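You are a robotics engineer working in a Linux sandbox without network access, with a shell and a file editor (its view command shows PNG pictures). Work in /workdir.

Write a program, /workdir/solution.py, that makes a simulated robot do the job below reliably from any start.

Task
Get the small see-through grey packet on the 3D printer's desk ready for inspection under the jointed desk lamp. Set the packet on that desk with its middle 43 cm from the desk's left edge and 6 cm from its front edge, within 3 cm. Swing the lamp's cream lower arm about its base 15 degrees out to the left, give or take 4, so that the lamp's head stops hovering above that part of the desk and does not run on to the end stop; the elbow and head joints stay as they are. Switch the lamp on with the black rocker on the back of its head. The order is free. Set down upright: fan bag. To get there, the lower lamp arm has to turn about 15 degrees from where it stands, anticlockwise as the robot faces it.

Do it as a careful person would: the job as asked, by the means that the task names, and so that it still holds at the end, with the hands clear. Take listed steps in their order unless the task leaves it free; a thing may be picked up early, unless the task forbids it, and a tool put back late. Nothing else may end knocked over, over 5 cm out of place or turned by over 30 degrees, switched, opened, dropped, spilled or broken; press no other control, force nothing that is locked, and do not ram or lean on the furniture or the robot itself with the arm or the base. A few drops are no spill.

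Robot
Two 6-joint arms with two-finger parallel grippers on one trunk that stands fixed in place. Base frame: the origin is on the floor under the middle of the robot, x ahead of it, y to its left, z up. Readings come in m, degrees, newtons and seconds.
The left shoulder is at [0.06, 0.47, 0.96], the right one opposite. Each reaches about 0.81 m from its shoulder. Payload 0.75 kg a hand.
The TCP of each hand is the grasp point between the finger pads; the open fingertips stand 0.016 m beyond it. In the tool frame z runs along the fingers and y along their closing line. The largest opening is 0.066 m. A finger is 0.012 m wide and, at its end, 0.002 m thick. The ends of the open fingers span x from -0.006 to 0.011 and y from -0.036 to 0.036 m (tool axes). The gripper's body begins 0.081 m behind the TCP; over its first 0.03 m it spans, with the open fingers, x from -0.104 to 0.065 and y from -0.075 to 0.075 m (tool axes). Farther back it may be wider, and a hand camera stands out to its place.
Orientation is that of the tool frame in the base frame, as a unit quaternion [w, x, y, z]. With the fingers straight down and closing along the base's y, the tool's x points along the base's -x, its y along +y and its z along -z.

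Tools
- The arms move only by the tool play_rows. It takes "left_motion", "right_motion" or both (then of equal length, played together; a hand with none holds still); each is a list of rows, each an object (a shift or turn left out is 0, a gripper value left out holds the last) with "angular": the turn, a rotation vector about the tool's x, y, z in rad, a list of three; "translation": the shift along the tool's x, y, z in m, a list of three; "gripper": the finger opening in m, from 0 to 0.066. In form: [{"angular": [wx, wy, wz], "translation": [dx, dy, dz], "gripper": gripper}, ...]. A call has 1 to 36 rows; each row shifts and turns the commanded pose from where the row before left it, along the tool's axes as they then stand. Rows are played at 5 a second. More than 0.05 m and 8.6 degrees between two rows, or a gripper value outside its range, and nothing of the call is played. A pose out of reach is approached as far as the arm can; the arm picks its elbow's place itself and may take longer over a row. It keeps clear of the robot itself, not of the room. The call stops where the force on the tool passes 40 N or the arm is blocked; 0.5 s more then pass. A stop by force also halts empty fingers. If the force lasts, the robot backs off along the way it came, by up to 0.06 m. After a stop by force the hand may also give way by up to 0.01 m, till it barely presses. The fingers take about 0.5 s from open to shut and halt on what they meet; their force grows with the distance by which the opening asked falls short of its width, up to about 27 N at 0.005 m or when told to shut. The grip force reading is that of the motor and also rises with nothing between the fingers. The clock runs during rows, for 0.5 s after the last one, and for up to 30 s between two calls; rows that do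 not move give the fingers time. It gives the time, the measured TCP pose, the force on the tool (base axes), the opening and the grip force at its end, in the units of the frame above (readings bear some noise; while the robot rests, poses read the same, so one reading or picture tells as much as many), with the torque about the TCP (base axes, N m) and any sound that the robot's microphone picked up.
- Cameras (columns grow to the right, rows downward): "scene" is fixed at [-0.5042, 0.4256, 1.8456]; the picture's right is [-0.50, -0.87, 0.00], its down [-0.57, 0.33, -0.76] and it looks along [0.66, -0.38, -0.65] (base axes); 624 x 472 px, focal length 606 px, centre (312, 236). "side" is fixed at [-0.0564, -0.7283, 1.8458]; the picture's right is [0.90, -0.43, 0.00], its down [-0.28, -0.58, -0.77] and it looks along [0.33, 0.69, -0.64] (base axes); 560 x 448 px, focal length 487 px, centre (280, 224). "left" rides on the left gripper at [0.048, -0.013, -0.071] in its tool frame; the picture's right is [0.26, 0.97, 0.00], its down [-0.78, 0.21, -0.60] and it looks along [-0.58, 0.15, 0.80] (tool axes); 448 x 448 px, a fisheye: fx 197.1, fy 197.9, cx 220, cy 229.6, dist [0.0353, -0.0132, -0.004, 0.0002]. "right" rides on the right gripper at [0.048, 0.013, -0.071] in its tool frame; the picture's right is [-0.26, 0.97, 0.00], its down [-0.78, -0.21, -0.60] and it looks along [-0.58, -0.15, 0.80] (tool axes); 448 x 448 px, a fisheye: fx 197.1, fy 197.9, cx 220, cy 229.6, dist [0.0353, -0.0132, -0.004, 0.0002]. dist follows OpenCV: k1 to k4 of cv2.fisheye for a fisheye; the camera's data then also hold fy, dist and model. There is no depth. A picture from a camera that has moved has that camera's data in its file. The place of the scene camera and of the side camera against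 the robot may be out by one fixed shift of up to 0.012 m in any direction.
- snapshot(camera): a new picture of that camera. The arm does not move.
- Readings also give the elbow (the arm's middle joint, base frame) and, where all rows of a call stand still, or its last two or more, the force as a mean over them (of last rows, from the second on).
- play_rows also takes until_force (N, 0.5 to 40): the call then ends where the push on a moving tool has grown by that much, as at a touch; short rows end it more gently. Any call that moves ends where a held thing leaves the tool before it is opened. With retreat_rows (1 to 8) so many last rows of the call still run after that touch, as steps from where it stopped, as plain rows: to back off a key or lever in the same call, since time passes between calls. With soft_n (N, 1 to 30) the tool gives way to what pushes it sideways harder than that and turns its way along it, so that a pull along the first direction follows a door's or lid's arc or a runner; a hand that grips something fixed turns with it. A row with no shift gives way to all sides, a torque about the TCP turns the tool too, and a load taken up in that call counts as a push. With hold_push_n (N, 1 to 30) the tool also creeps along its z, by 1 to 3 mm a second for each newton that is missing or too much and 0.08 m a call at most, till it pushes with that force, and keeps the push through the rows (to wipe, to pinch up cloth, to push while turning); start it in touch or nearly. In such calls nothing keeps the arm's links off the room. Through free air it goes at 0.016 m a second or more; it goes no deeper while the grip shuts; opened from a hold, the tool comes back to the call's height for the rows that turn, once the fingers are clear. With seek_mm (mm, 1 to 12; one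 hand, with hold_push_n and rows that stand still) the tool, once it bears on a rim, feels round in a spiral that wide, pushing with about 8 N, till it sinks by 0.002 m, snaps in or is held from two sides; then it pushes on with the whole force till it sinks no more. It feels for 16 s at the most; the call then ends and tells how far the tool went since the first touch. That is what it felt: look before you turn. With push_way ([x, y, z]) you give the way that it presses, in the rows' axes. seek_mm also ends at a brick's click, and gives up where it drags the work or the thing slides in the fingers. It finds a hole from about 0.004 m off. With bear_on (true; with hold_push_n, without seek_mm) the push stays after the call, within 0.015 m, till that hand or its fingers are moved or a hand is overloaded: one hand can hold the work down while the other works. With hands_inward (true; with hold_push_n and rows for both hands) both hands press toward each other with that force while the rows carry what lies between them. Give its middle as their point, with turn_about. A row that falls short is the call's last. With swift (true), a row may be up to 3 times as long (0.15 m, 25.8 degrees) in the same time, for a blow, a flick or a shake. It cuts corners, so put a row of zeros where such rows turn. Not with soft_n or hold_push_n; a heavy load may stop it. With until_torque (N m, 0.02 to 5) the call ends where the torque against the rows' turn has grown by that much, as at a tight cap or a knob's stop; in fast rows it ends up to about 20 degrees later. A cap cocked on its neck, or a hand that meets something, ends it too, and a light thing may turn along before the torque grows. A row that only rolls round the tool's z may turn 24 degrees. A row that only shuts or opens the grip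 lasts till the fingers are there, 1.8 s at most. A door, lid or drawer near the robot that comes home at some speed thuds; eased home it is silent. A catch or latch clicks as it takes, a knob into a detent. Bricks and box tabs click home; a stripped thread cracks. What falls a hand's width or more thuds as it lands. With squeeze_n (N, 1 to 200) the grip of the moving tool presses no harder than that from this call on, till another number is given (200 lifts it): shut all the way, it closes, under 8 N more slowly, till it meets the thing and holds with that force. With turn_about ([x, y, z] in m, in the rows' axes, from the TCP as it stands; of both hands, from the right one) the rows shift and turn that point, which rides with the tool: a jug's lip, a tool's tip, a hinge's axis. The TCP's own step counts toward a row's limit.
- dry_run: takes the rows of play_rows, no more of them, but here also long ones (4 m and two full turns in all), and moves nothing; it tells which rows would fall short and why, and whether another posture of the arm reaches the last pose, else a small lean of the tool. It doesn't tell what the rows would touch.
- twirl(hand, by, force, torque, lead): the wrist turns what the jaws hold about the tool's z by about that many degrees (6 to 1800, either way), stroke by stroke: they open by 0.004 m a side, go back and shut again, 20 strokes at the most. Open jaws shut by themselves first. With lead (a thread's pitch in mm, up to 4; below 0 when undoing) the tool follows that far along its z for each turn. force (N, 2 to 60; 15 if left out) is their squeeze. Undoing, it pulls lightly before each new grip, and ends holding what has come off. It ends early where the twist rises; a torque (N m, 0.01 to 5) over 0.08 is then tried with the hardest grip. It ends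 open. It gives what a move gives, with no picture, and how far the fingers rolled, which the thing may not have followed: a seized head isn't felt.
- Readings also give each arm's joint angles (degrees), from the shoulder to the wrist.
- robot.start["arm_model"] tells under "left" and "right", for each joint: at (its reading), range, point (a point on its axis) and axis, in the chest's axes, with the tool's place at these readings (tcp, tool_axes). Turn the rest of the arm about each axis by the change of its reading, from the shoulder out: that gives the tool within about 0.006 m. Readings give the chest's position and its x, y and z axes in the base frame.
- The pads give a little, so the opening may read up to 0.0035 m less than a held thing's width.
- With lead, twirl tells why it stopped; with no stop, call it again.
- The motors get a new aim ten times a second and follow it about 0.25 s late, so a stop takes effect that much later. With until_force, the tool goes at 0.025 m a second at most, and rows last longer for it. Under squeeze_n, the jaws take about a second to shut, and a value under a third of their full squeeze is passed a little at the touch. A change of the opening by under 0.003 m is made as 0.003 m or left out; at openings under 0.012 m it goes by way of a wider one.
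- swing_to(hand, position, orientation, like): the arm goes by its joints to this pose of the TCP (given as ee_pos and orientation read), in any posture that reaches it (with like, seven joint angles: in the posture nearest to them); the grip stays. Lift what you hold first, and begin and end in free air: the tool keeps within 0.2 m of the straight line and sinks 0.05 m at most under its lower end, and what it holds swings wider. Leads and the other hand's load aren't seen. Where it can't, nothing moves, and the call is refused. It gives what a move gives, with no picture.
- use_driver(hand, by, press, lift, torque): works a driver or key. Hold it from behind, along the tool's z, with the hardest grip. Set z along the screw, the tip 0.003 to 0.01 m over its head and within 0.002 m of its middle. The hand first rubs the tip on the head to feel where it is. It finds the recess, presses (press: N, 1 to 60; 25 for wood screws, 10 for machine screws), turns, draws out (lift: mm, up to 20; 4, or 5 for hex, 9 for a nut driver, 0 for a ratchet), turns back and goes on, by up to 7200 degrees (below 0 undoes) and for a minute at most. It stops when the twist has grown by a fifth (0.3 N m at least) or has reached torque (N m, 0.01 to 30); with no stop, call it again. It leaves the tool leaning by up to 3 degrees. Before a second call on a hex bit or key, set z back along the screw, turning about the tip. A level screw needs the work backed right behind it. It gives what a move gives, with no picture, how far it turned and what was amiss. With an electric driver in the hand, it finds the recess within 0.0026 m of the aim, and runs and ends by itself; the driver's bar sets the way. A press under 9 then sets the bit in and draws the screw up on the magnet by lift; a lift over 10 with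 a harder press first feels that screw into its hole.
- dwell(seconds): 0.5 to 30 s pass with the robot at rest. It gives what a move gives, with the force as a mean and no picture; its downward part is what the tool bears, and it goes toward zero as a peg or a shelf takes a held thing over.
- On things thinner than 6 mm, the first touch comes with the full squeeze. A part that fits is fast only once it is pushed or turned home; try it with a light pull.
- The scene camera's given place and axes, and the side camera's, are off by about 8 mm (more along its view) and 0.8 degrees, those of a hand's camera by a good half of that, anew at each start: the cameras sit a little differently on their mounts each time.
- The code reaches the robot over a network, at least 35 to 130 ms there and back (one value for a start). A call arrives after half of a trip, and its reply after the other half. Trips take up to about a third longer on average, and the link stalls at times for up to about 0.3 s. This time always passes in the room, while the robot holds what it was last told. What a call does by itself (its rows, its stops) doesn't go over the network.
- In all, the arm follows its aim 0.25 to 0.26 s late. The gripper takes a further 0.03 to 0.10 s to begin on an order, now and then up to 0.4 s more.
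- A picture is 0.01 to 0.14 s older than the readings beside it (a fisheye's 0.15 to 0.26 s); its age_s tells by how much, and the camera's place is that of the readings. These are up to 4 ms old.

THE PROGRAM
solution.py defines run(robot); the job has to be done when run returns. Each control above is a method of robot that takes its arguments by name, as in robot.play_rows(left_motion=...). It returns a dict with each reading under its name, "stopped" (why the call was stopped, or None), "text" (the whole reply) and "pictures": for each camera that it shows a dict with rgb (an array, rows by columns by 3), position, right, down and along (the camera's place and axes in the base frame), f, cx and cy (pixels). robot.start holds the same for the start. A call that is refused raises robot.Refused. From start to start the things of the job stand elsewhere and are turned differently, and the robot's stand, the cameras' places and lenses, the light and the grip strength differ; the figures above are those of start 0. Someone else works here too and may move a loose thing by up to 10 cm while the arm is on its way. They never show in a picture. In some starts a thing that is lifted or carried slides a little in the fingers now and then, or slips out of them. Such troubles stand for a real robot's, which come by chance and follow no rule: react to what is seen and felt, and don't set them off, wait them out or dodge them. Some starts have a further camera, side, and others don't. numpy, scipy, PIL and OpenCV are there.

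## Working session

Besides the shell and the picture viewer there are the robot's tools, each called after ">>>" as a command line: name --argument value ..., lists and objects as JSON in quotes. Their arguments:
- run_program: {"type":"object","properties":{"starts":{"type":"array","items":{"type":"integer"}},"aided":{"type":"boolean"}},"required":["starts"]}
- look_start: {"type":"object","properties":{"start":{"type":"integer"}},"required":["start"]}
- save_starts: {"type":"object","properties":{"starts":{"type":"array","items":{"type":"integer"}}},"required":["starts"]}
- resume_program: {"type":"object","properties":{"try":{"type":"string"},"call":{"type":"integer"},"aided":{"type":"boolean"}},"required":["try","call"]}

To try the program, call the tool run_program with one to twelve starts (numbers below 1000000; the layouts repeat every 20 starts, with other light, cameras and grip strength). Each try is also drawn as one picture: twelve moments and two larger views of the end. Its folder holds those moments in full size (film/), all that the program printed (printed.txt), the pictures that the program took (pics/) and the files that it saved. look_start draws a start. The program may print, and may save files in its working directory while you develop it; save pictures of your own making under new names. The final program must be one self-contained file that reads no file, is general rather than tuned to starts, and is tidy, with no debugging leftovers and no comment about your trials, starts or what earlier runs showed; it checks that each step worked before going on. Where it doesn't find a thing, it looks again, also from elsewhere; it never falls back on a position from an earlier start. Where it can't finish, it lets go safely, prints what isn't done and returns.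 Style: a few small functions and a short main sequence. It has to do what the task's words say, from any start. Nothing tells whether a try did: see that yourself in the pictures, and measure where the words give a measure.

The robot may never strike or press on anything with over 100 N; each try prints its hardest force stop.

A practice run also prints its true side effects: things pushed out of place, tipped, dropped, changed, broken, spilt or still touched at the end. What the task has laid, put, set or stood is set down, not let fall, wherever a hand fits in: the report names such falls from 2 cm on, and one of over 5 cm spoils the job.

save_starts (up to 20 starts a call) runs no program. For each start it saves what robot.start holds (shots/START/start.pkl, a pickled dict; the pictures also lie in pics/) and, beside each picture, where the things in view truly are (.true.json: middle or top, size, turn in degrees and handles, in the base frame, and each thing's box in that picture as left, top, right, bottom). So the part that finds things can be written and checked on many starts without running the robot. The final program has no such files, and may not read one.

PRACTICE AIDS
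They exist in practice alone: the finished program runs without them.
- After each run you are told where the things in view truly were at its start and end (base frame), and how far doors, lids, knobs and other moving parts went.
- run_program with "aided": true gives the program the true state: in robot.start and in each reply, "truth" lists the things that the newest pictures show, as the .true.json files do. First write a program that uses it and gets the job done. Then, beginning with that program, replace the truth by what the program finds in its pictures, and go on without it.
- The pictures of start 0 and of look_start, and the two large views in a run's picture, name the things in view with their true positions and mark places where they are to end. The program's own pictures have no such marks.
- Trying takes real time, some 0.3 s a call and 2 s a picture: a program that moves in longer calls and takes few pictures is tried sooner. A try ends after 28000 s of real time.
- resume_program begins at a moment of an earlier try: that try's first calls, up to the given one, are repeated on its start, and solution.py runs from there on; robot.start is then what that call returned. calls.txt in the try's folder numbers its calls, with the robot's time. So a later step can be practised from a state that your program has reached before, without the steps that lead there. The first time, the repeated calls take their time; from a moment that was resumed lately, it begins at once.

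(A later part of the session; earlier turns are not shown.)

>>> run_program --starts '[100,101,102,103,104,105,106,107,108,109]'

```text
start 100: the program ran to its end; ended at 129 s after 90 calls; force stops 0; side effects: none; picture: runs/010_start100/film.png
truly, at the start (base frame, m): fan bag middle [0.335, 0.298, 0.773], turned 141.0 degrees; printer desk top [0.313, 0.15, 0.75], turned -90.0 degrees; lower lamp arm middle [0.297, -0.214, 0.962], turned to 8.0 degrees (shut -12.0, open 25.0); desk lamp switch middle [0.195, 0.098, 1.267], turned to -12.0 degrees (shut -12.0, open 12.0); left belt knob middle [0.346, 0.335, 1.247], turned to 180.0 degrees (shut 0.0, open 270.0); printer power switch middle [0.475, 0.393, 1.152], turned to 12.0 degrees (shut -12.0, open 12.0); mounted spool middle [0.575, 0.47, 1.097], turned to -0.0 degrees (shut 0.0, open 360.0); blue filament middle [0.584, 0.423, 1.148]; remote control middle [0.575, 0.606, 1.194], turned -90.0 degrees; printer menu dial middle [0.599, 0.475, 1.303], turned to 0.0 degrees (shut 0.0, open 300.0); upper lamp arm middle [0.297, -0.124, 1.165], turned to -8.0 degrees (shut -10.0, open 40.0); red screwdriver middle [0.365, -0.48, 0.747], turned -90.0 degrees; long red screwdriver middle [0.412, -0.48, 0.734], turned -60.0 degrees; right belt knob middle [0.347, -0.11, 1.247], turned to 180.0 degrees (shut 0.0, open 270.0); desk lamp head middle [0.257, 0.093, 1.228], turned to -0.0 degrees (shut -35.0, open 35.0); joystick module middle [0.34, 0.454, 0.779], turned -118.0 degrees
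truly, at the end (base frame, m): fan bag middle [0.312, 0.227, 0.773], turned 140.0 degrees; printer desk top [0.313, 0.15, 0.75], turned -90.0 degrees; lower lamp arm middle [0.297, -0.17, 0.979], turned to -6.9 degrees (shut -12.0, open 25.0); desk lamp switch middle [0.196, 0.211, 1.189], turned to 12.0 degrees (shut -12.0, open 12.0); left belt knob middle [0.346, 0.335, 1.247], turned to 180.0 degrees (shut 0.0, open 270.0); desk lamp head middle [0.257, 0.196, 1.152], turned to -0.5 degrees (shut -35.0, open 35.0); printer power switch middle [0.475, 0.393, 1.152], turned to 12.0 degrees (shut -12.0, open 12.0); red screwdriver middle [0.365, -0.48, 0.747], turned -90.0 degrees; long red screwdriver middle [0.412, -0.48, 0.734], turned -60.0 degrees; joystick module middle [0.34, 0.454, 0.779], turned -118.0 degrees; tweezers leg middle [0.29, 0.355, 0.755], turned to 4.2 degrees (shut 0.0, open 4.0); steel tweezers middle [0.297, 0.361, 0.751], turned -141.0 degrees; mounted spool middle [0.575, 0.47, 1.097], turned to -0.0 degrees (shut 0.0, open 360.0); grey screwdriver middle [0.413, -0.524, 0.732], turned -30.0 degrees; blank plastic card middle [0.331, 0.556, 0.75], turned -116.0 degrees; blue filament middle [0.584, 0.423, 1.148]
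truly, parts that move: lower lamp arm turns from -12 (shut) to 25 (open) degrees: 8 at the start, -6.9 to 8.1 on the way, -6.9 at the end; desk lamp switch turns from -12 (shut) to 12 (open) degrees: -12 at the start, -12 to 12 on the way, 12 at the end; left belt knob turns from 0 (shut) to 270 (open) degrees: 180 at the start, 180 to 180 on the way, 180 at the end; printer power switch turns from -12 (shut) to 12 (open) degrees: 12 at the start, 12 to 12 on the way, 12 at the end; mounted spool turns from 0 (shut) to 360 (open) degrees: -0 at the start, -0 to -0 on the way, -0 at the end; printer menu dial turns from 0 (shut) to 300 (open) degrees: 0 at the start, 0 to 0 on the way, 0 at the end; upper lamp arm turns from -10 (shut) to 40 (open) degrees: -8 at the start, -8.5 to -8 on the way, -8.5 at the end; right belt knob turns from 0 (shut) to 270 (open) degrees: 180 at the start, 180 to 180 on the way, 180 at the end

start 101: the program ran to its end; ended at 126 s after 90 calls; force stops 0; side effects: none; picture: runs/010_start101/film.png
truly, at the start (base frame, m): fan bag middle [0.271, 0.29, 0.773], turned -153.0 degrees; printer desk top [0.313, 0.15, 0.75], turned -90.0 degrees; lower lamp arm middle [0.297, -0.214, 0.962], turned to 8.0 degrees (shut -12.0, open 25.0); desk lamp switch middle [0.195, 0.098, 1.267], turned to -12.0 degrees (shut -12.0, open 12.0); left belt knob middle [0.346, 0.335, 1.247], turned to 180.0 degrees (shut 0.0, open 270.0); printer power switch middle [0.475, 0.393, 1.152], turned to 12.0 degrees (shut -12.0, open 12.0); mounted spool middle [0.575, 0.47, 1.097], turned to -0.0 degrees (shut 0.0, open 360.0); blue filament middle [0.584, 0.423, 1.148]; remote control middle [0.575, 0.606, 1.194], turned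 -90.0 degrees; printer menu dial middle [0.599, 0.475, 1.303], turned to 0.0 degrees (shut 0.0, open 300.0); upper lamp arm middle [0.297, -0.124, 1.165], turned to -8.0 degrees (shut -10.0, open 40.0); red screwdriver middle [0.365, -0.48, 0.747], turned -90.0 degrees; long red screwdriver middle [0.412, -0.48, 0.734], turned -60.0 degrees; right belt knob middle [0.347, -0.11, 1.247], turned to 180.0 degrees (shut 0.0, open 270.0); joystick module middle [0.34, 0.454, 0.779], turned -118.0 degrees; desk lamp head middle [0.257, 0.093, 1.228], turned to -0.0 degrees (shut -35.0, open 35.0)
truly, at the end (base frame, m): fan bag middle [0.32, 0.227, 0.773], turned -152.0 degrees; printer desk top [0.313, 0.15, 0.75], turned -90.0 degrees; lower lamp arm middle [0.297, -0.17, 0.979], turned to -6.9 degrees (shut -12.0, open 25.0); desk lamp switch middle [0.196, 0.211, 1.189], turned to 12.0 degrees (shut -12.0, open 12.0); left belt knob middle [0.346, 0.335, 1.247], turned to 180.0 degrees (shut 0.0, open 270.0); desk lamp head middle [0.257, 0.196, 1.152], turned to -0.4 degrees (shut -35.0, open 35.0); printer power switch middle [0.475, 0.393, 1.152], turned to 12.0 degrees (shut -12.0, open 12.0); red screwdriver middle [0.365, -0.48, 0.747], turned -90.0 degrees; joystick module middle [0.34, 0.454, 0.779], turned -118.0 degrees; long red screwdriver middle [0.412, -0.48, 0.734], turned -60.0 degrees; tweezers leg middle [0.29, 0.355, 0.755], turned to 4.2 degrees (shut 0.0, open 4.0); blank plastic card middle [0.331, 0.556, 0.75], turned -116.0 degrees; steel tweezers middle [0.297, 0.361, 0.751], turned -141.0 degrees; grey screwdriver middle [0.413, -0.524, 0.732], turned -30.0 degrees; mounted spool middle [0.575, 0.47, 1.097], turned to -0.0 degrees (shut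 0.0, open 360.0); black hex driver middle [0.46, -0.48, 0.754], turned 150.0 degrees
truly, parts that move: lower lamp arm turns from -12 (shut) to 25 (open) degrees: 8 at the start, -6.9 to 8 on the way, -6.9 at the end; desk lamp switch turns from -12 (shut) to 12 (open) degrees: -12 at the start, -12 to 12 on the way, 12 at the end; left belt knob turns from 0 (shut) to 270 (open) degrees: 180 at the start, 180 to 180 on the way, 180 at the end; printer power switch turns from -12 (shut) to 12 (open) degrees: 12 at the start, 12 to 12 on the way, 12 at the end; mounted spool turns from 0 (shut) to 360 (open) degrees: -0 at the start, -0 to -0 on the way, -0 at the end; printer menu dial turns from 0 (shut) to 300 (open) degrees: 0 at the start, 0 to 0 on the way, 0 at the end; upper lamp arm turns from -10 (shut) to 40 (open) degrees: -8 at the start, -8.6 to -8 on the way, -8.6 at the end; right belt knob turns from 0 (shut) to 270 (open) degrees: 180 at the start, 180 to 180 on the way, 180 at the end

start 102: the program ran to its end; ended at 130 s after 90 calls; force stops 0; side effects: none; picture: runs/010_start102/film.png
truly, at the start (base frame, m): fan bag middle [0.395, 0.334, 0.773], turned -49.0 degrees; printer desk top [0.363, 0.2, 0.75], turned -90.0 degrees; lower lamp arm middle [0.347, -0.164, 0.962], turned to 8.0 degrees (shut -12.0, open 25.0); desk lamp switch middle [0.245, 0.148, 1.267], turned to -12.0 degrees (shut -12.0, open 12.0); left belt knob middle [0.396, 0.385, 1.247], turned to 180.0 degrees (shut 0.0, open 270.0); printer power switch middle [0.525, 0.443, 1.152], turned to 12.0 degrees (shut -12.0, open 12.0); blue filament middle [0.634, 0.473, 1.148]; mounted spool middle [0.625, 0.52, 1.097], turned to -0.0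 degrees (shut 0.0, open 360.0); desk lamp head middle [0.307, 0.143, 1.228], turned to -0.0 degrees (shut -35.0, open 35.0); remote control middle [0.625, 0.656, 1.194], turned -90.0 degrees; printer menu dial middle [0.649, 0.525, 1.303], turned to 0.0 degrees (shut 0.0, open 300.0); red screwdriver middle [0.415, -0.43, 0.747], turned -90.0 degrees; long red screwdriver middle [0.462, -0.43, 0.734], turned -60.0 degrees; upper lamp arm middle [0.347, -0.074, 1.165], turned to -8.0 degrees (shut -10.0, open 40.0); joystick module middle [0.39, 0.504, 0.779], turned -118.0 degrees; grey screwdriver middle [0.463, -0.474, 0.732], turned -30.0 degrees
truly, at the end (base frame, m): fan bag middle [0.361, 0.268, 0.773], turned -50.0 degrees; printer desk top [0.363, 0.2, 0.75], turned -90.0 degrees; lower lamp arm middle [0.347, -0.119, 0.979], turned to -7.1 degrees (shut -12.0, open 25.0); desk lamp switch middle [0.246, 0.263, 1.187], turned to 12.0 degrees (shut -12.0, open 12.0); desk lamp head middle [0.307, 0.247, 1.15], turned to -0.4 degrees (shut -35.0, open 35.0); left belt knob middle [0.396, 0.385, 1.247], turned to 180.0 degrees (shut 0.0, open 270.0); printer power switch middle [0.525, 0.443, 1.152], turned to 12.0 degrees (shut -12.0, open 12.0); tweezers leg middle [0.34, 0.405, 0.755], turned to 4.2 degrees (shut 0.0, open 4.0); red screwdriver middle [0.415, -0.43, 0.747], turned -90.0 degrees; long red screwdriver middle [0.462, -0.43, 0.734], turned -60.0 degrees; joystick module middle [0.39, 0.504, 0.779], turned -118.0 degrees; grey screwdriver middle [0.463, -0.474, 0.732], turned -30.0 degrees; blank plastic card middle [0.381, 0.606, 0.75], turned -116.0 degrees
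truly, parts that move: lower lamp arm turns from -12 (shut) to 25 (open) degrees: 8 at the start, -7.1 to 8 on the way, -7.1 at the end; desk lamp switch turns from -12 (shut) to 12 (open) degrees: -12 at the start, -12 to 12 on the way, 12 at the end; left belt knob turns from 0 (shut) to 270 (open) degrees: 180 at the start, 180 to 180 on the way, 180 at the end; printer power switch turns from -12 (shut) to 12 (open) degrees: 12 at the start, 12 to 12 on the way, 12 at the end; mounted spool turns from 0 (shut) to 360 (open) degrees: -0 at the start, -0 to -0 on the way, -0 at the end; desk lamp head turns from -35 (shut) to 35 (open) degrees: -0 at the start, -0.4 to -0 on the way, -0.4 at the end; printer menu dial turns from 0 (shut) to 300 (open) degrees: 0 at the start, 0 to 0 on the way, 0 at the end; upper lamp arm turns from -10 (shut) to 40 (open) degrees: -8 at the start, -8.7 to -8 on the way, -8.7 at the end

start 103: the program ran to its end; ended at 125 s after 90 calls; force stops 0; side effects: none; picture: runs/010_start103/film.png
truly, at the start (base frame, m): fan bag middle [0.358, 0.345, 0.773], turned -86.0 degrees; printer desk top [0.363, 0.2, 0.75], turned -90.0 degrees; lower lamp arm middle [0.347, -0.164, 0.962], turned to 8.0 degrees (shut -12.0, open 25.0); desk lamp switch middle [0.245, 0.148, 1.267], turned to -12.0 degrees (shut -12.0, open 12.0); left belt knob middle [0.396, 0.385, 1.247], turned to 180.0 degrees (shut 0.0, open 270.0); printer power switch middle [0.525, 0.443, 1.152], turned to 12.0 degrees (shut -12.0, open 12.0); blue filament middle [0.634, 0.473, 1.148]; desk lamp head middle [0.307, 0.143, 1.228], turned to -0.0 degrees (shut -35.0, open 35.0); mounted spool middle [0.625, 0.52, 1.097], turned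 to -0.0 degrees (shut 0.0, open 360.0); printer menu dial middle [0.649, 0.525, 1.303], turned to 0.0 degrees (shut 0.0, open 300.0); red screwdriver middle [0.415, -0.43, 0.747], turned -90.0 degrees; long red screwdriver middle [0.462, -0.43, 0.734], turned -60.0 degrees; upper lamp arm middle [0.347, -0.074, 1.165], turned to -8.0 degrees (shut -10.0, open 40.0); joystick module middle [0.39, 0.504, 0.779], turned -118.0 degrees; tweezers leg middle [0.34, 0.405, 0.755], turned to 4.2 degrees (shut 0.0, open 4.0); grey screwdriver middle [0.463, -0.474, 0.732], turned -30.0 degrees
truly, at the end (base frame, m): fan bag middle [0.36, 0.271, 0.773], turned -86.0 degrees; printer desk top [0.363, 0.2, 0.75], turned -90.0 degrees; lower lamp arm middle [0.347, -0.12, 0.979], turned to -7.0 degrees (shut -12.0, open 25.0); desk lamp switch middle [0.246, 0.261, 1.189], turned to 12.0 degrees (shut -12.0, open 12.0); desk lamp head middle [0.307, 0.246, 1.152], turned to -0.4 degrees (shut -35.0, open 35.0); left belt knob middle [0.396, 0.385, 1.247], turned to 180.0 degrees (shut 0.0, open 270.0); printer power switch middle [0.525, 0.443, 1.152], turned to 12.0 degrees (shut -12.0, open 12.0); tweezers leg middle [0.34, 0.405, 0.755], turned to 4.2 degrees (shut 0.0, open 4.0); red screwdriver middle [0.415, -0.43, 0.747], turned -90.0 degrees; steel tweezers middle [0.347, 0.411, 0.751], turned -141.0 degrees; long red screwdriver middle [0.462, -0.43, 0.734], turned -60.0 degrees; joystick module middle [0.39, 0.504, 0.779], turned -118.0 degrees; grey screwdriver middle [0.463, -0.474, 0.732], turned -30.0 degrees; blank plastic card middle [0.381, 0.606, 0.75], turned -116.0 degrees
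truly, parts that move: lower lamp arm turns from -12 (shut) to 25 (open) degrees: 8 at the start, -7 to 8 on the way, -7 at the end; desk lamp switch turns from -12 (shut) to 12 (open) degrees: -12 at the start, -12 to 12 on the way, 12 at the end; left belt knob turns from 0 (shut) to 270 (open) degrees: 180 at the start, 180 to 180 on the way, 180 at the end; printer power switch turns from -12 (shut) to 12 (open) degrees: 12 at the start, 12 to 12 on the way, 12 at the end; desk lamp head turns from -35 (shut) to 35 (open) degrees: -0 at the start, -0.4 to -0 on the way, -0.4 at the end; mounted spool turns from 0 (shut) to 360 (open) degrees: -0 at the start, -0 to -0 on the way, -0 at the end; printer menu dial turns from 0 (shut) to 300 (open) degrees: 0 at the start, 0 to 0 on the way, 0 at the end; upper lamp arm turns from -10 (shut) to 40 (open) degrees: -8 at the start, -8.5 to -8 on the way, -8.5 at the end

start 104: the program ran to its end; ended at 121 s after 90 calls; force stops 0; side effects: none; picture: runs/010_start104/film.png
truly, at the start (base frame, m): fan bag middle [0.345, 0.349, 0.773], turned -167.0 degrees; printer desk top [0.363, 0.2, 0.75], turned -90.0 degrees; lower lamp arm middle [0.347, -0.164, 0.962], turned to 8.0 degrees (shut -12.0, open 25.0); desk lamp switch middle [0.245, 0.148, 1.267], turned to -12.0 degrees (shut -12.0, open 12.0); left belt knob middle [0.396, 0.385, 1.247], turned to 180.0 degrees (shut 0.0, open 270.0); printer power switch middle [0.525, 0.443, 1.152], turned to 12.0 degrees (shut -12.0, open 12.0); blue filament middle [0.634, 0.473, 1.148]; mounted spool middle [0.625, 0.52, 1.097], turned to -0.0 degrees (shut 0.0, open 360.0); desk lamp head middle [0.307, 0.143, 1.228], turned to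 -0.0 degrees (shut -35.0, open 35.0); remote control middle [0.625, 0.656, 1.194], turned -90.0 degrees; red screwdriver middle [0.415, -0.43, 0.747], turned -90.0 degrees; long red screwdriver middle [0.462, -0.43, 0.734], turned -60.0 degrees; upper lamp arm middle [0.347, -0.074, 1.165], turned to -8.0 degrees (shut -10.0, open 40.0); joystick module middle [0.39, 0.504, 0.779], turned -118.0 degrees; grey screwdriver middle [0.463, -0.474, 0.732], turned -30.0 degrees; tweezers leg middle [0.34, 0.405, 0.755], turned to 4.2 degrees (shut 0.0, open 4.0)
truly, at the end (base frame, m): fan bag middle [0.361, 0.262, 0.773], turned -167.0 degrees; printer desk top [0.363, 0.2, 0.75], turned -90.0 degrees; lower lamp arm middle [0.347, -0.118, 0.979], turned to -7.5 degrees (shut -12.0, open 25.0); desk lamp switch middle [0.246, 0.265, 1.186], turned to 12.0 degrees (shut -12.0, open 12.0); desk lamp head middle [0.307, 0.249, 1.15], turned to -0.4 degrees (shut -35.0, open 35.0); left belt knob middle [0.396, 0.385, 1.247], turned to 180.0 degrees (shut 0.0, open 270.0); tweezers leg middle [0.34, 0.405, 0.755], turned to 4.2 degrees (shut 0.0, open 4.0); red screwdriver middle [0.415, -0.43, 0.747], turned -90.0 degrees; joystick module middle [0.39, 0.504, 0.779], turned -118.0 degrees; long red screwdriver middle [0.462, -0.43, 0.734], turned -60.0 degrees; blank plastic card middle [0.381, 0.606, 0.75], turned -116.0 degrees; grey screwdriver middle [0.463, -0.474, 0.732], turned -30.0 degrees
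truly, parts that move: lower lamp arm turns from -12 (shut) to 25 (open) degrees: 8 at the start, -7.5 to 8 on the way, -7.5 at the end; desk lamp switch turns from -12 (shut) to 12 (open) degrees: -12 at the start, -12 to 12 on the way, 12 at the end; left belt knob turns from 0 (shut) to 270 (open) degrees: 180 at the start, 180 to 180 on the way, 180 at the end; printer power switch turns from -12 (shut) to 12 (open) degrees: 12 at the start, 12 to 12 on the way, 12 at the end; mounted spool turns from 0 (shut) to 360 (open) degrees: -0 at the start, -0 to -0 on the way, -0 at the end; desk lamp head turns from -35 (shut) to 35 (open) degrees: -0 at the start, -0.4 to -0 on the way, -0.4 at the end; upper lamp arm turns from -10 (shut) to 40 (open) degrees: -8 at the start, -8.4 to -8 on the way, -8.4 at the end; tweezers leg turns from 0 (shut) to 4 (open) degrees: 4.2 at the start, 4.2 to 4.2 on the way, 4.2 at the end

start 105: the program ran to its end; ended at 122 s after 90 calls; force stops 0; side effects: none; picture: runs/010_start105/film.png
truly, at the start (base frame, m): fan bag middle [0.398, 0.332, 0.773], turned -158.0 degrees; printer desk top [0.363, 0.2, 0.75], turned -90.0 degrees; lower lamp arm middle [0.347, -0.164, 0.962], turned to 8.0 degrees (shut -12.0, open 25.0); desk lamp switch middle [0.245, 0.148, 1.267], turned to -12.0 degrees (shut -12.0, open 12.0); left belt knob middle [0.396, 0.385, 1.247], turned to 180.0 degrees (shut 0.0, open 270.0); printer power switch middle [0.525, 0.443, 1.152], turned to 12.0 degrees (shut -12.0, open 12.0); blue filament middle [0.634, 0.473, 1.148]; desk lamp head middle [0.307, 0.143, 1.228], turned to -0.0 degrees (shut -35.0, open 35.0); mounted spool middle [0.625, 0.52, 1.097], turned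 to -0.0 degrees (shut 0.0, open 360.0); remote control middle [0.625, 0.656, 1.194], turned -90.0 degrees; printer menu dial middle [0.649, 0.525, 1.303], turned to 0.0 degrees (shut 0.0, open 300.0); red screwdriver middle [0.415, -0.43, 0.747], turned -90.0 degrees; printer ok button middle [0.656, 0.56, 1.284], slid to -0.0 (shut 0.0, open 0.002); long red screwdriver middle [0.462, -0.43, 0.734], turned -60.0 degrees; upper lamp arm middle [0.347, -0.074, 1.165], turned to -8.0 degrees (shut -10.0, open 40.0); joystick module middle [0.39, 0.504, 0.779], turned -118.0 degrees
truly, at the end (base frame, m): fan bag middle [0.364, 0.27, 0.773], turned -160.0 degrees; printer desk top [0.363, 0.2, 0.75], turned -90.0 degrees; lower lamp arm middle [0.347, -0.117, 0.98], turned to -7.8 degrees (shut -12.0, open 25.0); desk lamp switch middle [0.246, 0.267, 1.185], turned to 12.0 degrees (shut -12.0, open 12.0); desk lamp head middle [0.307, 0.251, 1.148], turned to -0.4 degrees (shut -35.0, open 35.0); left belt knob middle [0.396, 0.385, 1.247], turned to 180.0 degrees (shut 0.0, open 270.0); printer power switch middle [0.525, 0.443, 1.152], turned to 12.0 degrees (shut -12.0, open 12.0); tweezers leg middle [0.34, 0.405, 0.755], turned to 4.2 degrees (shut 0.0, open 4.0); red screwdriver middle [0.415, -0.43, 0.747], turned -90.0 degrees; steel tweezers middle [0.347, 0.411, 0.751], turned -141.0 degrees; long red screwdriver middle [0.462, -0.43, 0.734], turned -60.0 degrees; joystick module middle [0.39, 0.504, 0.779], turned -118.0 degrees; grey screwdriver middle [0.463, -0.474, 0.732], turned -30.0 degrees; blank plastic card middle [0.381, 0.606, 0.75], turned -116.0 degrees
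truly, parts that move: lower lamp arm turns from -12 (shut) to 25 (open) degrees: 8 at the start, -7.8 to 8.1 on the way, -7.8 at the end; desk lamp switch turns from -12 (shut) to 12 (open) degrees: -12 at the start, -12 to 12 on the way, 12 at the end; left belt knob turns from 0 (shut) to 270 (open) degrees: 180 at the start, 180 to 180 on the way, 180 at the end; printer power switch turns from -12 (shut) to 12 (open) degrees: 12 at the start, 12 to 12 on the way, 12 at the end; desk lamp head turns from -35 (shut) to 35 (open) degrees: -0 at the start, -0.4 to -0 on the way, -0.4 at the end; mounted spool turns from 0 (shut) to 360 (open) degrees: -0 at the start, -0 to -0 on the way, -0 at the end; printer menu dial turns from 0 (shut) to 300 (open) degrees: 0 at the start, 0 to 0 on the way, 0 at the end; printer ok button slides from 0 (shut) to 2 (open) mm: -0 at the start, -0 to -0 on the way, -0 at the end

start 106: the program ran to its end; ended at 124 s after 90 calls; force stops 0; side effects: none; picture: runs/010_start106/film.png
truly, at the start (base frame, m): fan bag middle [0.335, 0.338, 0.773], turned 15.0 degrees; printer desk top [0.313, 0.2, 0.75], turned -90.0 degrees; lower lamp arm middle [0.297, -0.164, 0.962], turned to 8.0 degrees (shut -12.0, open 25.0); desk lamp switch middle [0.195, 0.148, 1.267], turned to -12.0 degrees (shut -12.0, open 12.0); left belt knob middle [0.346, 0.385, 1.247], turned to 180.0 degrees (shut 0.0, open 270.0); printer power switch middle [0.475, 0.443, 1.152], turned to 12.0 degrees (shut -12.0, open 12.0); blue filament middle [0.584, 0.473, 1.148]; mounted spool middle [0.575, 0.52, 1.097], turned to -0.0 degrees (shut 0.0, open 360.0); desk lamp head middle [0.257, 0.143, 1.228], turned to -0.0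 degrees (shut -35.0, open 35.0); remote control middle [0.575, 0.656, 1.194], turned -90.0 degrees; printer menu dial middle [0.599, 0.525, 1.303], turned to 0.0 degrees (shut 0.0, open 300.0); red screwdriver middle [0.365, -0.43, 0.747], turned -90.0 degrees; long red screwdriver middle [0.412, -0.43, 0.734], turned -60.0 degrees; grey screwdriver middle [0.413, -0.474, 0.732], turned -30.0 degrees; joystick module middle [0.34, 0.504, 0.779], turned -118.0 degrees; upper lamp arm middle [0.297, -0.074, 1.165], turned to -8.0 degrees (shut -10.0, open 40.0)
truly, at the end (base frame, m): fan bag middle [0.315, 0.271, 0.773], turned 15.0 degrees; printer desk top [0.313, 0.2, 0.75], turned -90.0 degrees; lower lamp arm middle [0.297, -0.12, 0.979], turned to -7.0 degrees (shut -12.0, open 25.0); desk lamp switch middle [0.196, 0.262, 1.188], turned to 12.0 degrees (shut -12.0, open 12.0); desk lamp head middle [0.257, 0.246, 1.151], turned to -0.4 degrees (shut -35.0, open 35.0); left belt knob middle [0.346, 0.385, 1.247], turned to 180.0 degrees (shut 0.0, open 270.0); red screwdriver middle [0.365, -0.43, 0.747], turned -90.0 degrees; tweezers leg middle [0.29, 0.405, 0.755], turned to 4.2 degrees (shut 0.0, open 4.0); long red screwdriver middle [0.412, -0.43, 0.734], turned -60.0 degrees; joystick module middle [0.34, 0.504, 0.779], turned -118.0 degrees; grey screwdriver middle [0.413, -0.474, 0.732], turned -30.0 degrees; mounted spool middle [0.575, 0.52, 1.097], turned to -0.0 degrees (shut 0.0, open 360.0); blue filament middle [0.584, 0.473, 1.148]; blank plastic card middle [0.331, 0.606, 0.75], turned -116.0 degrees; short black lead middle [0.408, -0.535, 0.749], turned -90.0 degrees; black hex driver middle [0.46, -0.43, 0.754], turned 150.0 degrees
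truly, parts that move: lower lamp arm turns from -12 (shut) to 25 (open) degrees: 8 at the start, -7 to 8 on the way, -7 at the end; desk lamp switch turns from -12 (shut) to 12 (open) degrees: -12 at the start, -12 to 12 on the way, 12 at the end; left belt knob turns from 0 (shut) to 270 (open) degrees: 180 at the start, 180 to 180 on the way, 180 at the end; printer power switch turns from -12 (shut) to 12 (open) degrees: 12 at the start, 12 to 12 on the way, 12 at the end; mounted spool turns from 0 (shut) to 360 (open) degrees: -0 at the start, -0 to -0 on the way, -0 at the end; desk lamp head turns from -35 (shut) to 35 (open) degrees: -0 at the start, -0.4 to -0 on the way, -0.4 at the end; printer menu dial turns from 0 (shut) to 300 (open) degrees: 0 at the start, 0 to 0 on the way, 0 at the end; upper lamp arm turns from -10 (shut) to 40 (open) degrees: -8 at the start, -8.6 to -8 on the way, -8.6 at the end

start 107: the program ran to its end; ended at 123 s after 90 calls; force stops 0; side effects: none; picture: runs/010_start107/film.png
truly, at the start (base frame, m): fan bag middle [0.372, 0.343, 0.773], turned 159.0 degrees; printer desk top [0.363, 0.2, 0.75], turned -90.0 degrees; lower lamp arm middle [0.347, -0.164, 0.962], turned to 8.0 degrees (shut -12.0, open 25.0); desk lamp switch middle [0.245, 0.148, 1.267], turned to -12.0 degrees (shut -12.0, open 12.0); left belt knob middle [0.396, 0.385, 1.247], turned to 180.0 degrees (shut 0.0, open 270.0); printer power switch middle [0.525, 0.443, 1.152], turned to 12.0 degrees (shut -12.0, open 12.0); blue filament middle [0.634, 0.473, 1.148]; mounted spool middle [0.625, 0.52, 1.097], turned to -0.0 degrees (shut 0.0, open 360.0); desk lamp head middle [0.307, 0.143, 1.228], turned to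 -0.0 degrees (shut -35.0, open 35.0); remote control middle [0.625, 0.656, 1.194], turned -90.0 degrees; printer menu dial middle [0.649, 0.525, 1.303], turned to 0.0 degrees (shut 0.0, open 300.0); red screwdriver middle [0.415, -0.43, 0.747], turned -90.0 degrees; long red screwdriver middle [0.462, -0.43, 0.734], turned -60.0 degrees; upper lamp arm middle [0.347, -0.074, 1.165], turned to -8.0 degrees (shut -10.0, open 40.0); joystick module middle [0.39, 0.504, 0.779], turned -118.0 degrees; grey screwdriver middle [0.463, -0.474, 0.732], turned -30.0 degrees
truly, at the end (base frame, m): fan bag middle [0.357, 0.262, 0.773], turned 160.0 degrees; printer desk top [0.363, 0.2, 0.75], turned -90.0 degrees; lower lamp arm middle [0.347, -0.119, 0.979], turned to -7.4 degrees (shut -12.0, open 25.0); desk lamp switch middle [0.246, 0.264, 1.186], turned to 12.0 degrees (shut -12.0, open 12.0); desk lamp head middle [0.307, 0.248, 1.149], turned to -0.4 degrees (shut -35.0, open 35.0); left belt knob middle [0.396, 0.385, 1.247], turned to 180.0 degrees (shut 0.0, open 270.0); tweezers leg middle [0.34, 0.405, 0.755], turned to 4.2 degrees (shut 0.0, open 4.0); red screwdriver middle [0.415, -0.43, 0.747], turned -90.0 degrees; steel tweezers middle [0.347, 0.411, 0.751], turned -141.0 degrees; joystick module middle [0.39, 0.504, 0.779], turned -118.0 degrees; long red screwdriver middle [0.462, -0.43, 0.734], turned -60.0 degrees; grey screwdriver middle [0.463, -0.474, 0.732], turned -30.0 degrees; blank plastic card middle [0.381, 0.606, 0.75], turned -116.0 degrees
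truly, parts that move: lower lamp arm turns from -12 (shut) to 25 (open) degrees: 8 at the start, -7.4 to 8.1 on the way, -7.4 at the end; desk lamp switch turns from -12 (shut) to 12 (open) degrees: -12 at the start, -12 to 12 on the way, 12 at the end; left belt knob turns from 0 (shut) to 270 (open) degrees: 180 at the start, 180 to 180 on the way, 180 at the end; printer power switch turns from -12 (shut) to 12 (open) degrees: 12 at the start, 12 to 12 on the way, 12 at the end; mounted spool turns from 0 (shut) to 360 (open) degrees: -0 at the start, -0 to -0 on the way, -0 at the end; desk lamp head turns from -35 (shut) to 35 (open) degrees: -0 at the start, -0.4 to -0 on the way, -0.4 at the end; printer menu dial turns from 0 (shut) to 300 (open) degrees: 0 at the start, 0 to 0 on the way, 0 at the end; upper lamp arm turns from -10 (shut) to 40 (open) degrees: -8 at the start, -8.6 to -8 on the way, -8.6 at the end

start 108: the program ran to its end; ended at 126 s after 90 calls; force stops 0; side effects: none; picture: runs/010_start108/film.png
truly, at the start (base frame, m): fan bag middle [0.376, 0.345, 0.773], turned 92.0 degrees; printer desk top [0.363, 0.2, 0.75], turned -90.0 degrees; lower lamp arm middle [0.347, -0.164, 0.962], turned to 8.0 degrees (shut -12.0, open 25.0); desk lamp switch middle [0.245, 0.148, 1.267], turned to -12.0 degrees (shut -12.0, open 12.0); left belt knob middle [0.396, 0.385, 1.247], turned to 180.0 degrees (shut 0.0, open 270.0); printer power switch middle [0.525, 0.443, 1.152], turned to 12.0 degrees (shut -12.0, open 12.0); desk lamp head middle [0.307, 0.143, 1.228], turned to -0.0 degrees (shut -35.0, open 35.0); blue filament middle [0.634, 0.473, 1.148]; mounted spool middle [0.625, 0.52, 1.097], turned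 to -0.0 degrees (shut 0.0, open 360.0); remote control middle [0.625, 0.656, 1.194], turned -90.0 degrees; printer menu dial middle [0.649, 0.525, 1.303], turned to 0.0 degrees (shut 0.0, open 300.0); red screwdriver middle [0.415, -0.43, 0.747], turned -90.0 degrees; printer ok button middle [0.656, 0.56, 1.284], slid to -0.0 (shut 0.0, open 0.002); long red screwdriver middle [0.462, -0.43, 0.734], turned -60.0 degrees; upper lamp arm middle [0.347, -0.074, 1.165], turned to -8.0 degrees (shut -10.0, open 40.0); joystick module middle [0.39, 0.504, 0.779], turned -118.0 degrees
truly, at the end (base frame, m): fan bag middle [0.362, 0.272, 0.773], turned 94.0 degrees; printer desk top [0.363, 0.2, 0.75], turned -90.0 degrees; lower lamp arm middle [0.347, -0.118, 0.979], turned to -7.4 degrees (shut -12.0, open 25.0); desk lamp switch middle [0.246, 0.265, 1.185], turned to 12.0 degrees (shut -12.0, open 12.0); desk lamp head middle [0.307, 0.249, 1.149], turned to -0.4 degrees (shut -35.0, open 35.0); left belt knob middle [0.396, 0.385, 1.247], turned to 180.0 degrees (shut 0.0, open 270.0); printer power switch middle [0.525, 0.443, 1.152], turned to 12.0 degrees (shut -12.0, open 12.0); tweezers leg middle [0.34, 0.405, 0.755], turned to 4.2 degrees (shut 0.0, open 4.0); steel tweezers middle [0.347, 0.411, 0.751], turned -141.0 degrees; red screwdriver middle [0.415, -0.43, 0.747], turned -90.0 degrees; joystick module middle [0.39, 0.504, 0.779], turned -118.0 degrees; long red screwdriver middle [0.462, -0.43, 0.734], turned -60.0 degrees; grey screwdriver middle [0.463, -0.474, 0.732], turned -30.0 degrees; blank plastic card middle [0.381, 0.606, 0.75], turned -116.0 degrees
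truly, parts that move: lower lamp arm turns from -12 (shut) to 25 (open) degrees: 8 at the start, -7.4 to 8 on the way, -7.4 at the end; desk lamp switch turns from -12 (shut) to 12 (open) degrees: -12 at the start, -12 to 12 on the way, 12 at the end; left belt knob turns from 0 (shut) to 270 (open) degrees: 180 at the start, 180 to 180 on the way, 180 at the end; printer power switch turns from -12 (shut) to 12 (open) degrees: 12 at the start, 12 to 12 on the way, 12 at the end; desk lamp head turns from -35 (shut) to 35 (open) degrees: -0 at the start, -0.4 to -0 on the way, -0.4 at the end; mounted spool turns from 0 (shut) to 360 (open) degrees: -0 at the start, -0 to -0 on the way, -0 at the end; printer menu dial turns from 0 (shut) to 300 (open) degrees: 0 at the start, 0 to 0 on the way, 0 at the end; printer ok button slides from 0 (shut) to 2 (open) mm: -0 at the start, -0 to -0 on the way, -0 at the end

start 109: the program ran to its end; ended at 125 s after 90 calls; force stops 0; side effects: none; picture: runs/010_start109/film.png
truly, at the start (base frame, m): fan bag middle [0.345, 0.347, 0.773], turned -28.0 degrees; printer desk top [0.363, 0.2, 0.75], turned -90.0 degrees; lower lamp arm middle [0.347, -0.164, 0.962], turned to 8.0 degrees (shut -12.0, open 25.0); desk lamp switch middle [0.245, 0.148, 1.267], turned to -12.0 degrees (shut -12.0, open 12.0); left belt knob middle [0.396, 0.385, 1.247], turned to 180.0 degrees (shut 0.0, open 270.0); printer power switch middle [0.525, 0.443, 1.152], turned to 12.0 degrees (shut -12.0, open 12.0); blue filament middle [0.634, 0.473, 1.148]; desk lamp head middle [0.307, 0.143, 1.228], turned to -0.0 degrees (shut -35.0, open 35.0); mounted spool middle [0.625, 0.52, 1.097], turned to -0.0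 degrees (shut 0.0, open 360.0); remote control middle [0.625, 0.656, 1.194], turned -90.0 degrees; red screwdriver middle [0.415, -0.43, 0.747], turned -90.0 degrees; long red screwdriver middle [0.462, -0.43, 0.734], turned -60.0 degrees; upper lamp arm middle [0.347, -0.074, 1.165], turned to -8.0 degrees (shut -10.0, open 40.0); joystick module middle [0.39, 0.504, 0.779], turned -118.0 degrees; grey screwdriver middle [0.463, -0.474, 0.732], turned -30.0 degrees; tweezers leg middle [0.34, 0.405, 0.755], turned to 4.2 degrees (shut 0.0, open 4.0)
truly, at the end (base frame, m): fan bag middle [0.356, 0.268, 0.773], turned -28.0 degrees; printer desk top [0.363, 0.2, 0.75], turned -90.0 degrees; lower lamp arm middle [0.347, -0.121, 0.979], turned to -6.7 degrees (shut -12.0, open 25.0); desk lamp switch middle [0.246, 0.259, 1.19], turned to 12.0 degrees (shut -12.0, open 12.0); desk lamp head middle [0.307, 0.244, 1.153], turned to -0.4 degrees (shut -35.0, open 35.0); left belt knob middle [0.396, 0.385, 1.247], turned to 180.0 degrees (shut 0.0, open 270.0); printer power switch middle [0.525, 0.443, 1.152], turned to 12.0 degrees (shut -12.0, open 12.0); tweezers leg middle [0.34, 0.405, 0.755], turned to 4.2 degrees (shut 0.0, open 4.0); steel tweezers middle [0.347, 0.411, 0.751], turned -141.0 degrees; red screwdriver middle [0.415, -0.43, 0.747], turned -90.0 degrees; joystick module middle [0.39, 0.504, 0.779], turned -118.0 degrees; long red screwdriver middle [0.462, -0.43, 0.734], turned -60.0 degrees; blank plastic card middle [0.381, 0.606, 0.75], turned -116.0 degrees; grey screwdriver middle [0.463, -0.474, 0.732], turned -30.0 degrees
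truly, parts that move: lower lamp arm turns from -12 (shut) to 25 (open) degrees: 8 at the start, -6.7 to 8.2 on the way, -6.7 at the end; desk lamp switch turns from -12 (shut) to 12 (open) degrees: -12 at the start, -12 to 12 on the way, 12 at the end; left belt knob turns from 0 (shut) to 270 (open) degrees: 180 at the start, 180 to 180 on the way, 180 at the end; printer power switch turns from -12 (shut) to 12 (open) degrees: 12 at the start, 12 to 12 on the way, 12 at the end; desk lamp head turns from -35 (shut) to 35 (open) degrees: -0 at the start, -0.4 to -0 on the way, -0.4 at the end; mounted spool turns from 0 (shut) to 360 (open) degrees: -0 at the start, -0 to -0 on the way, -0 at the end; upper lamp arm turns from -10 (shut) to 40 (open) degrees: -8 at the start, -8.6 to -8 on the way, -8.6 at the end; tweezers leg turns from 0 (shut) to 4 (open) degrees: 4.2 at the start, 4.2 to 4.2 on the way, 4.2 at the end
```

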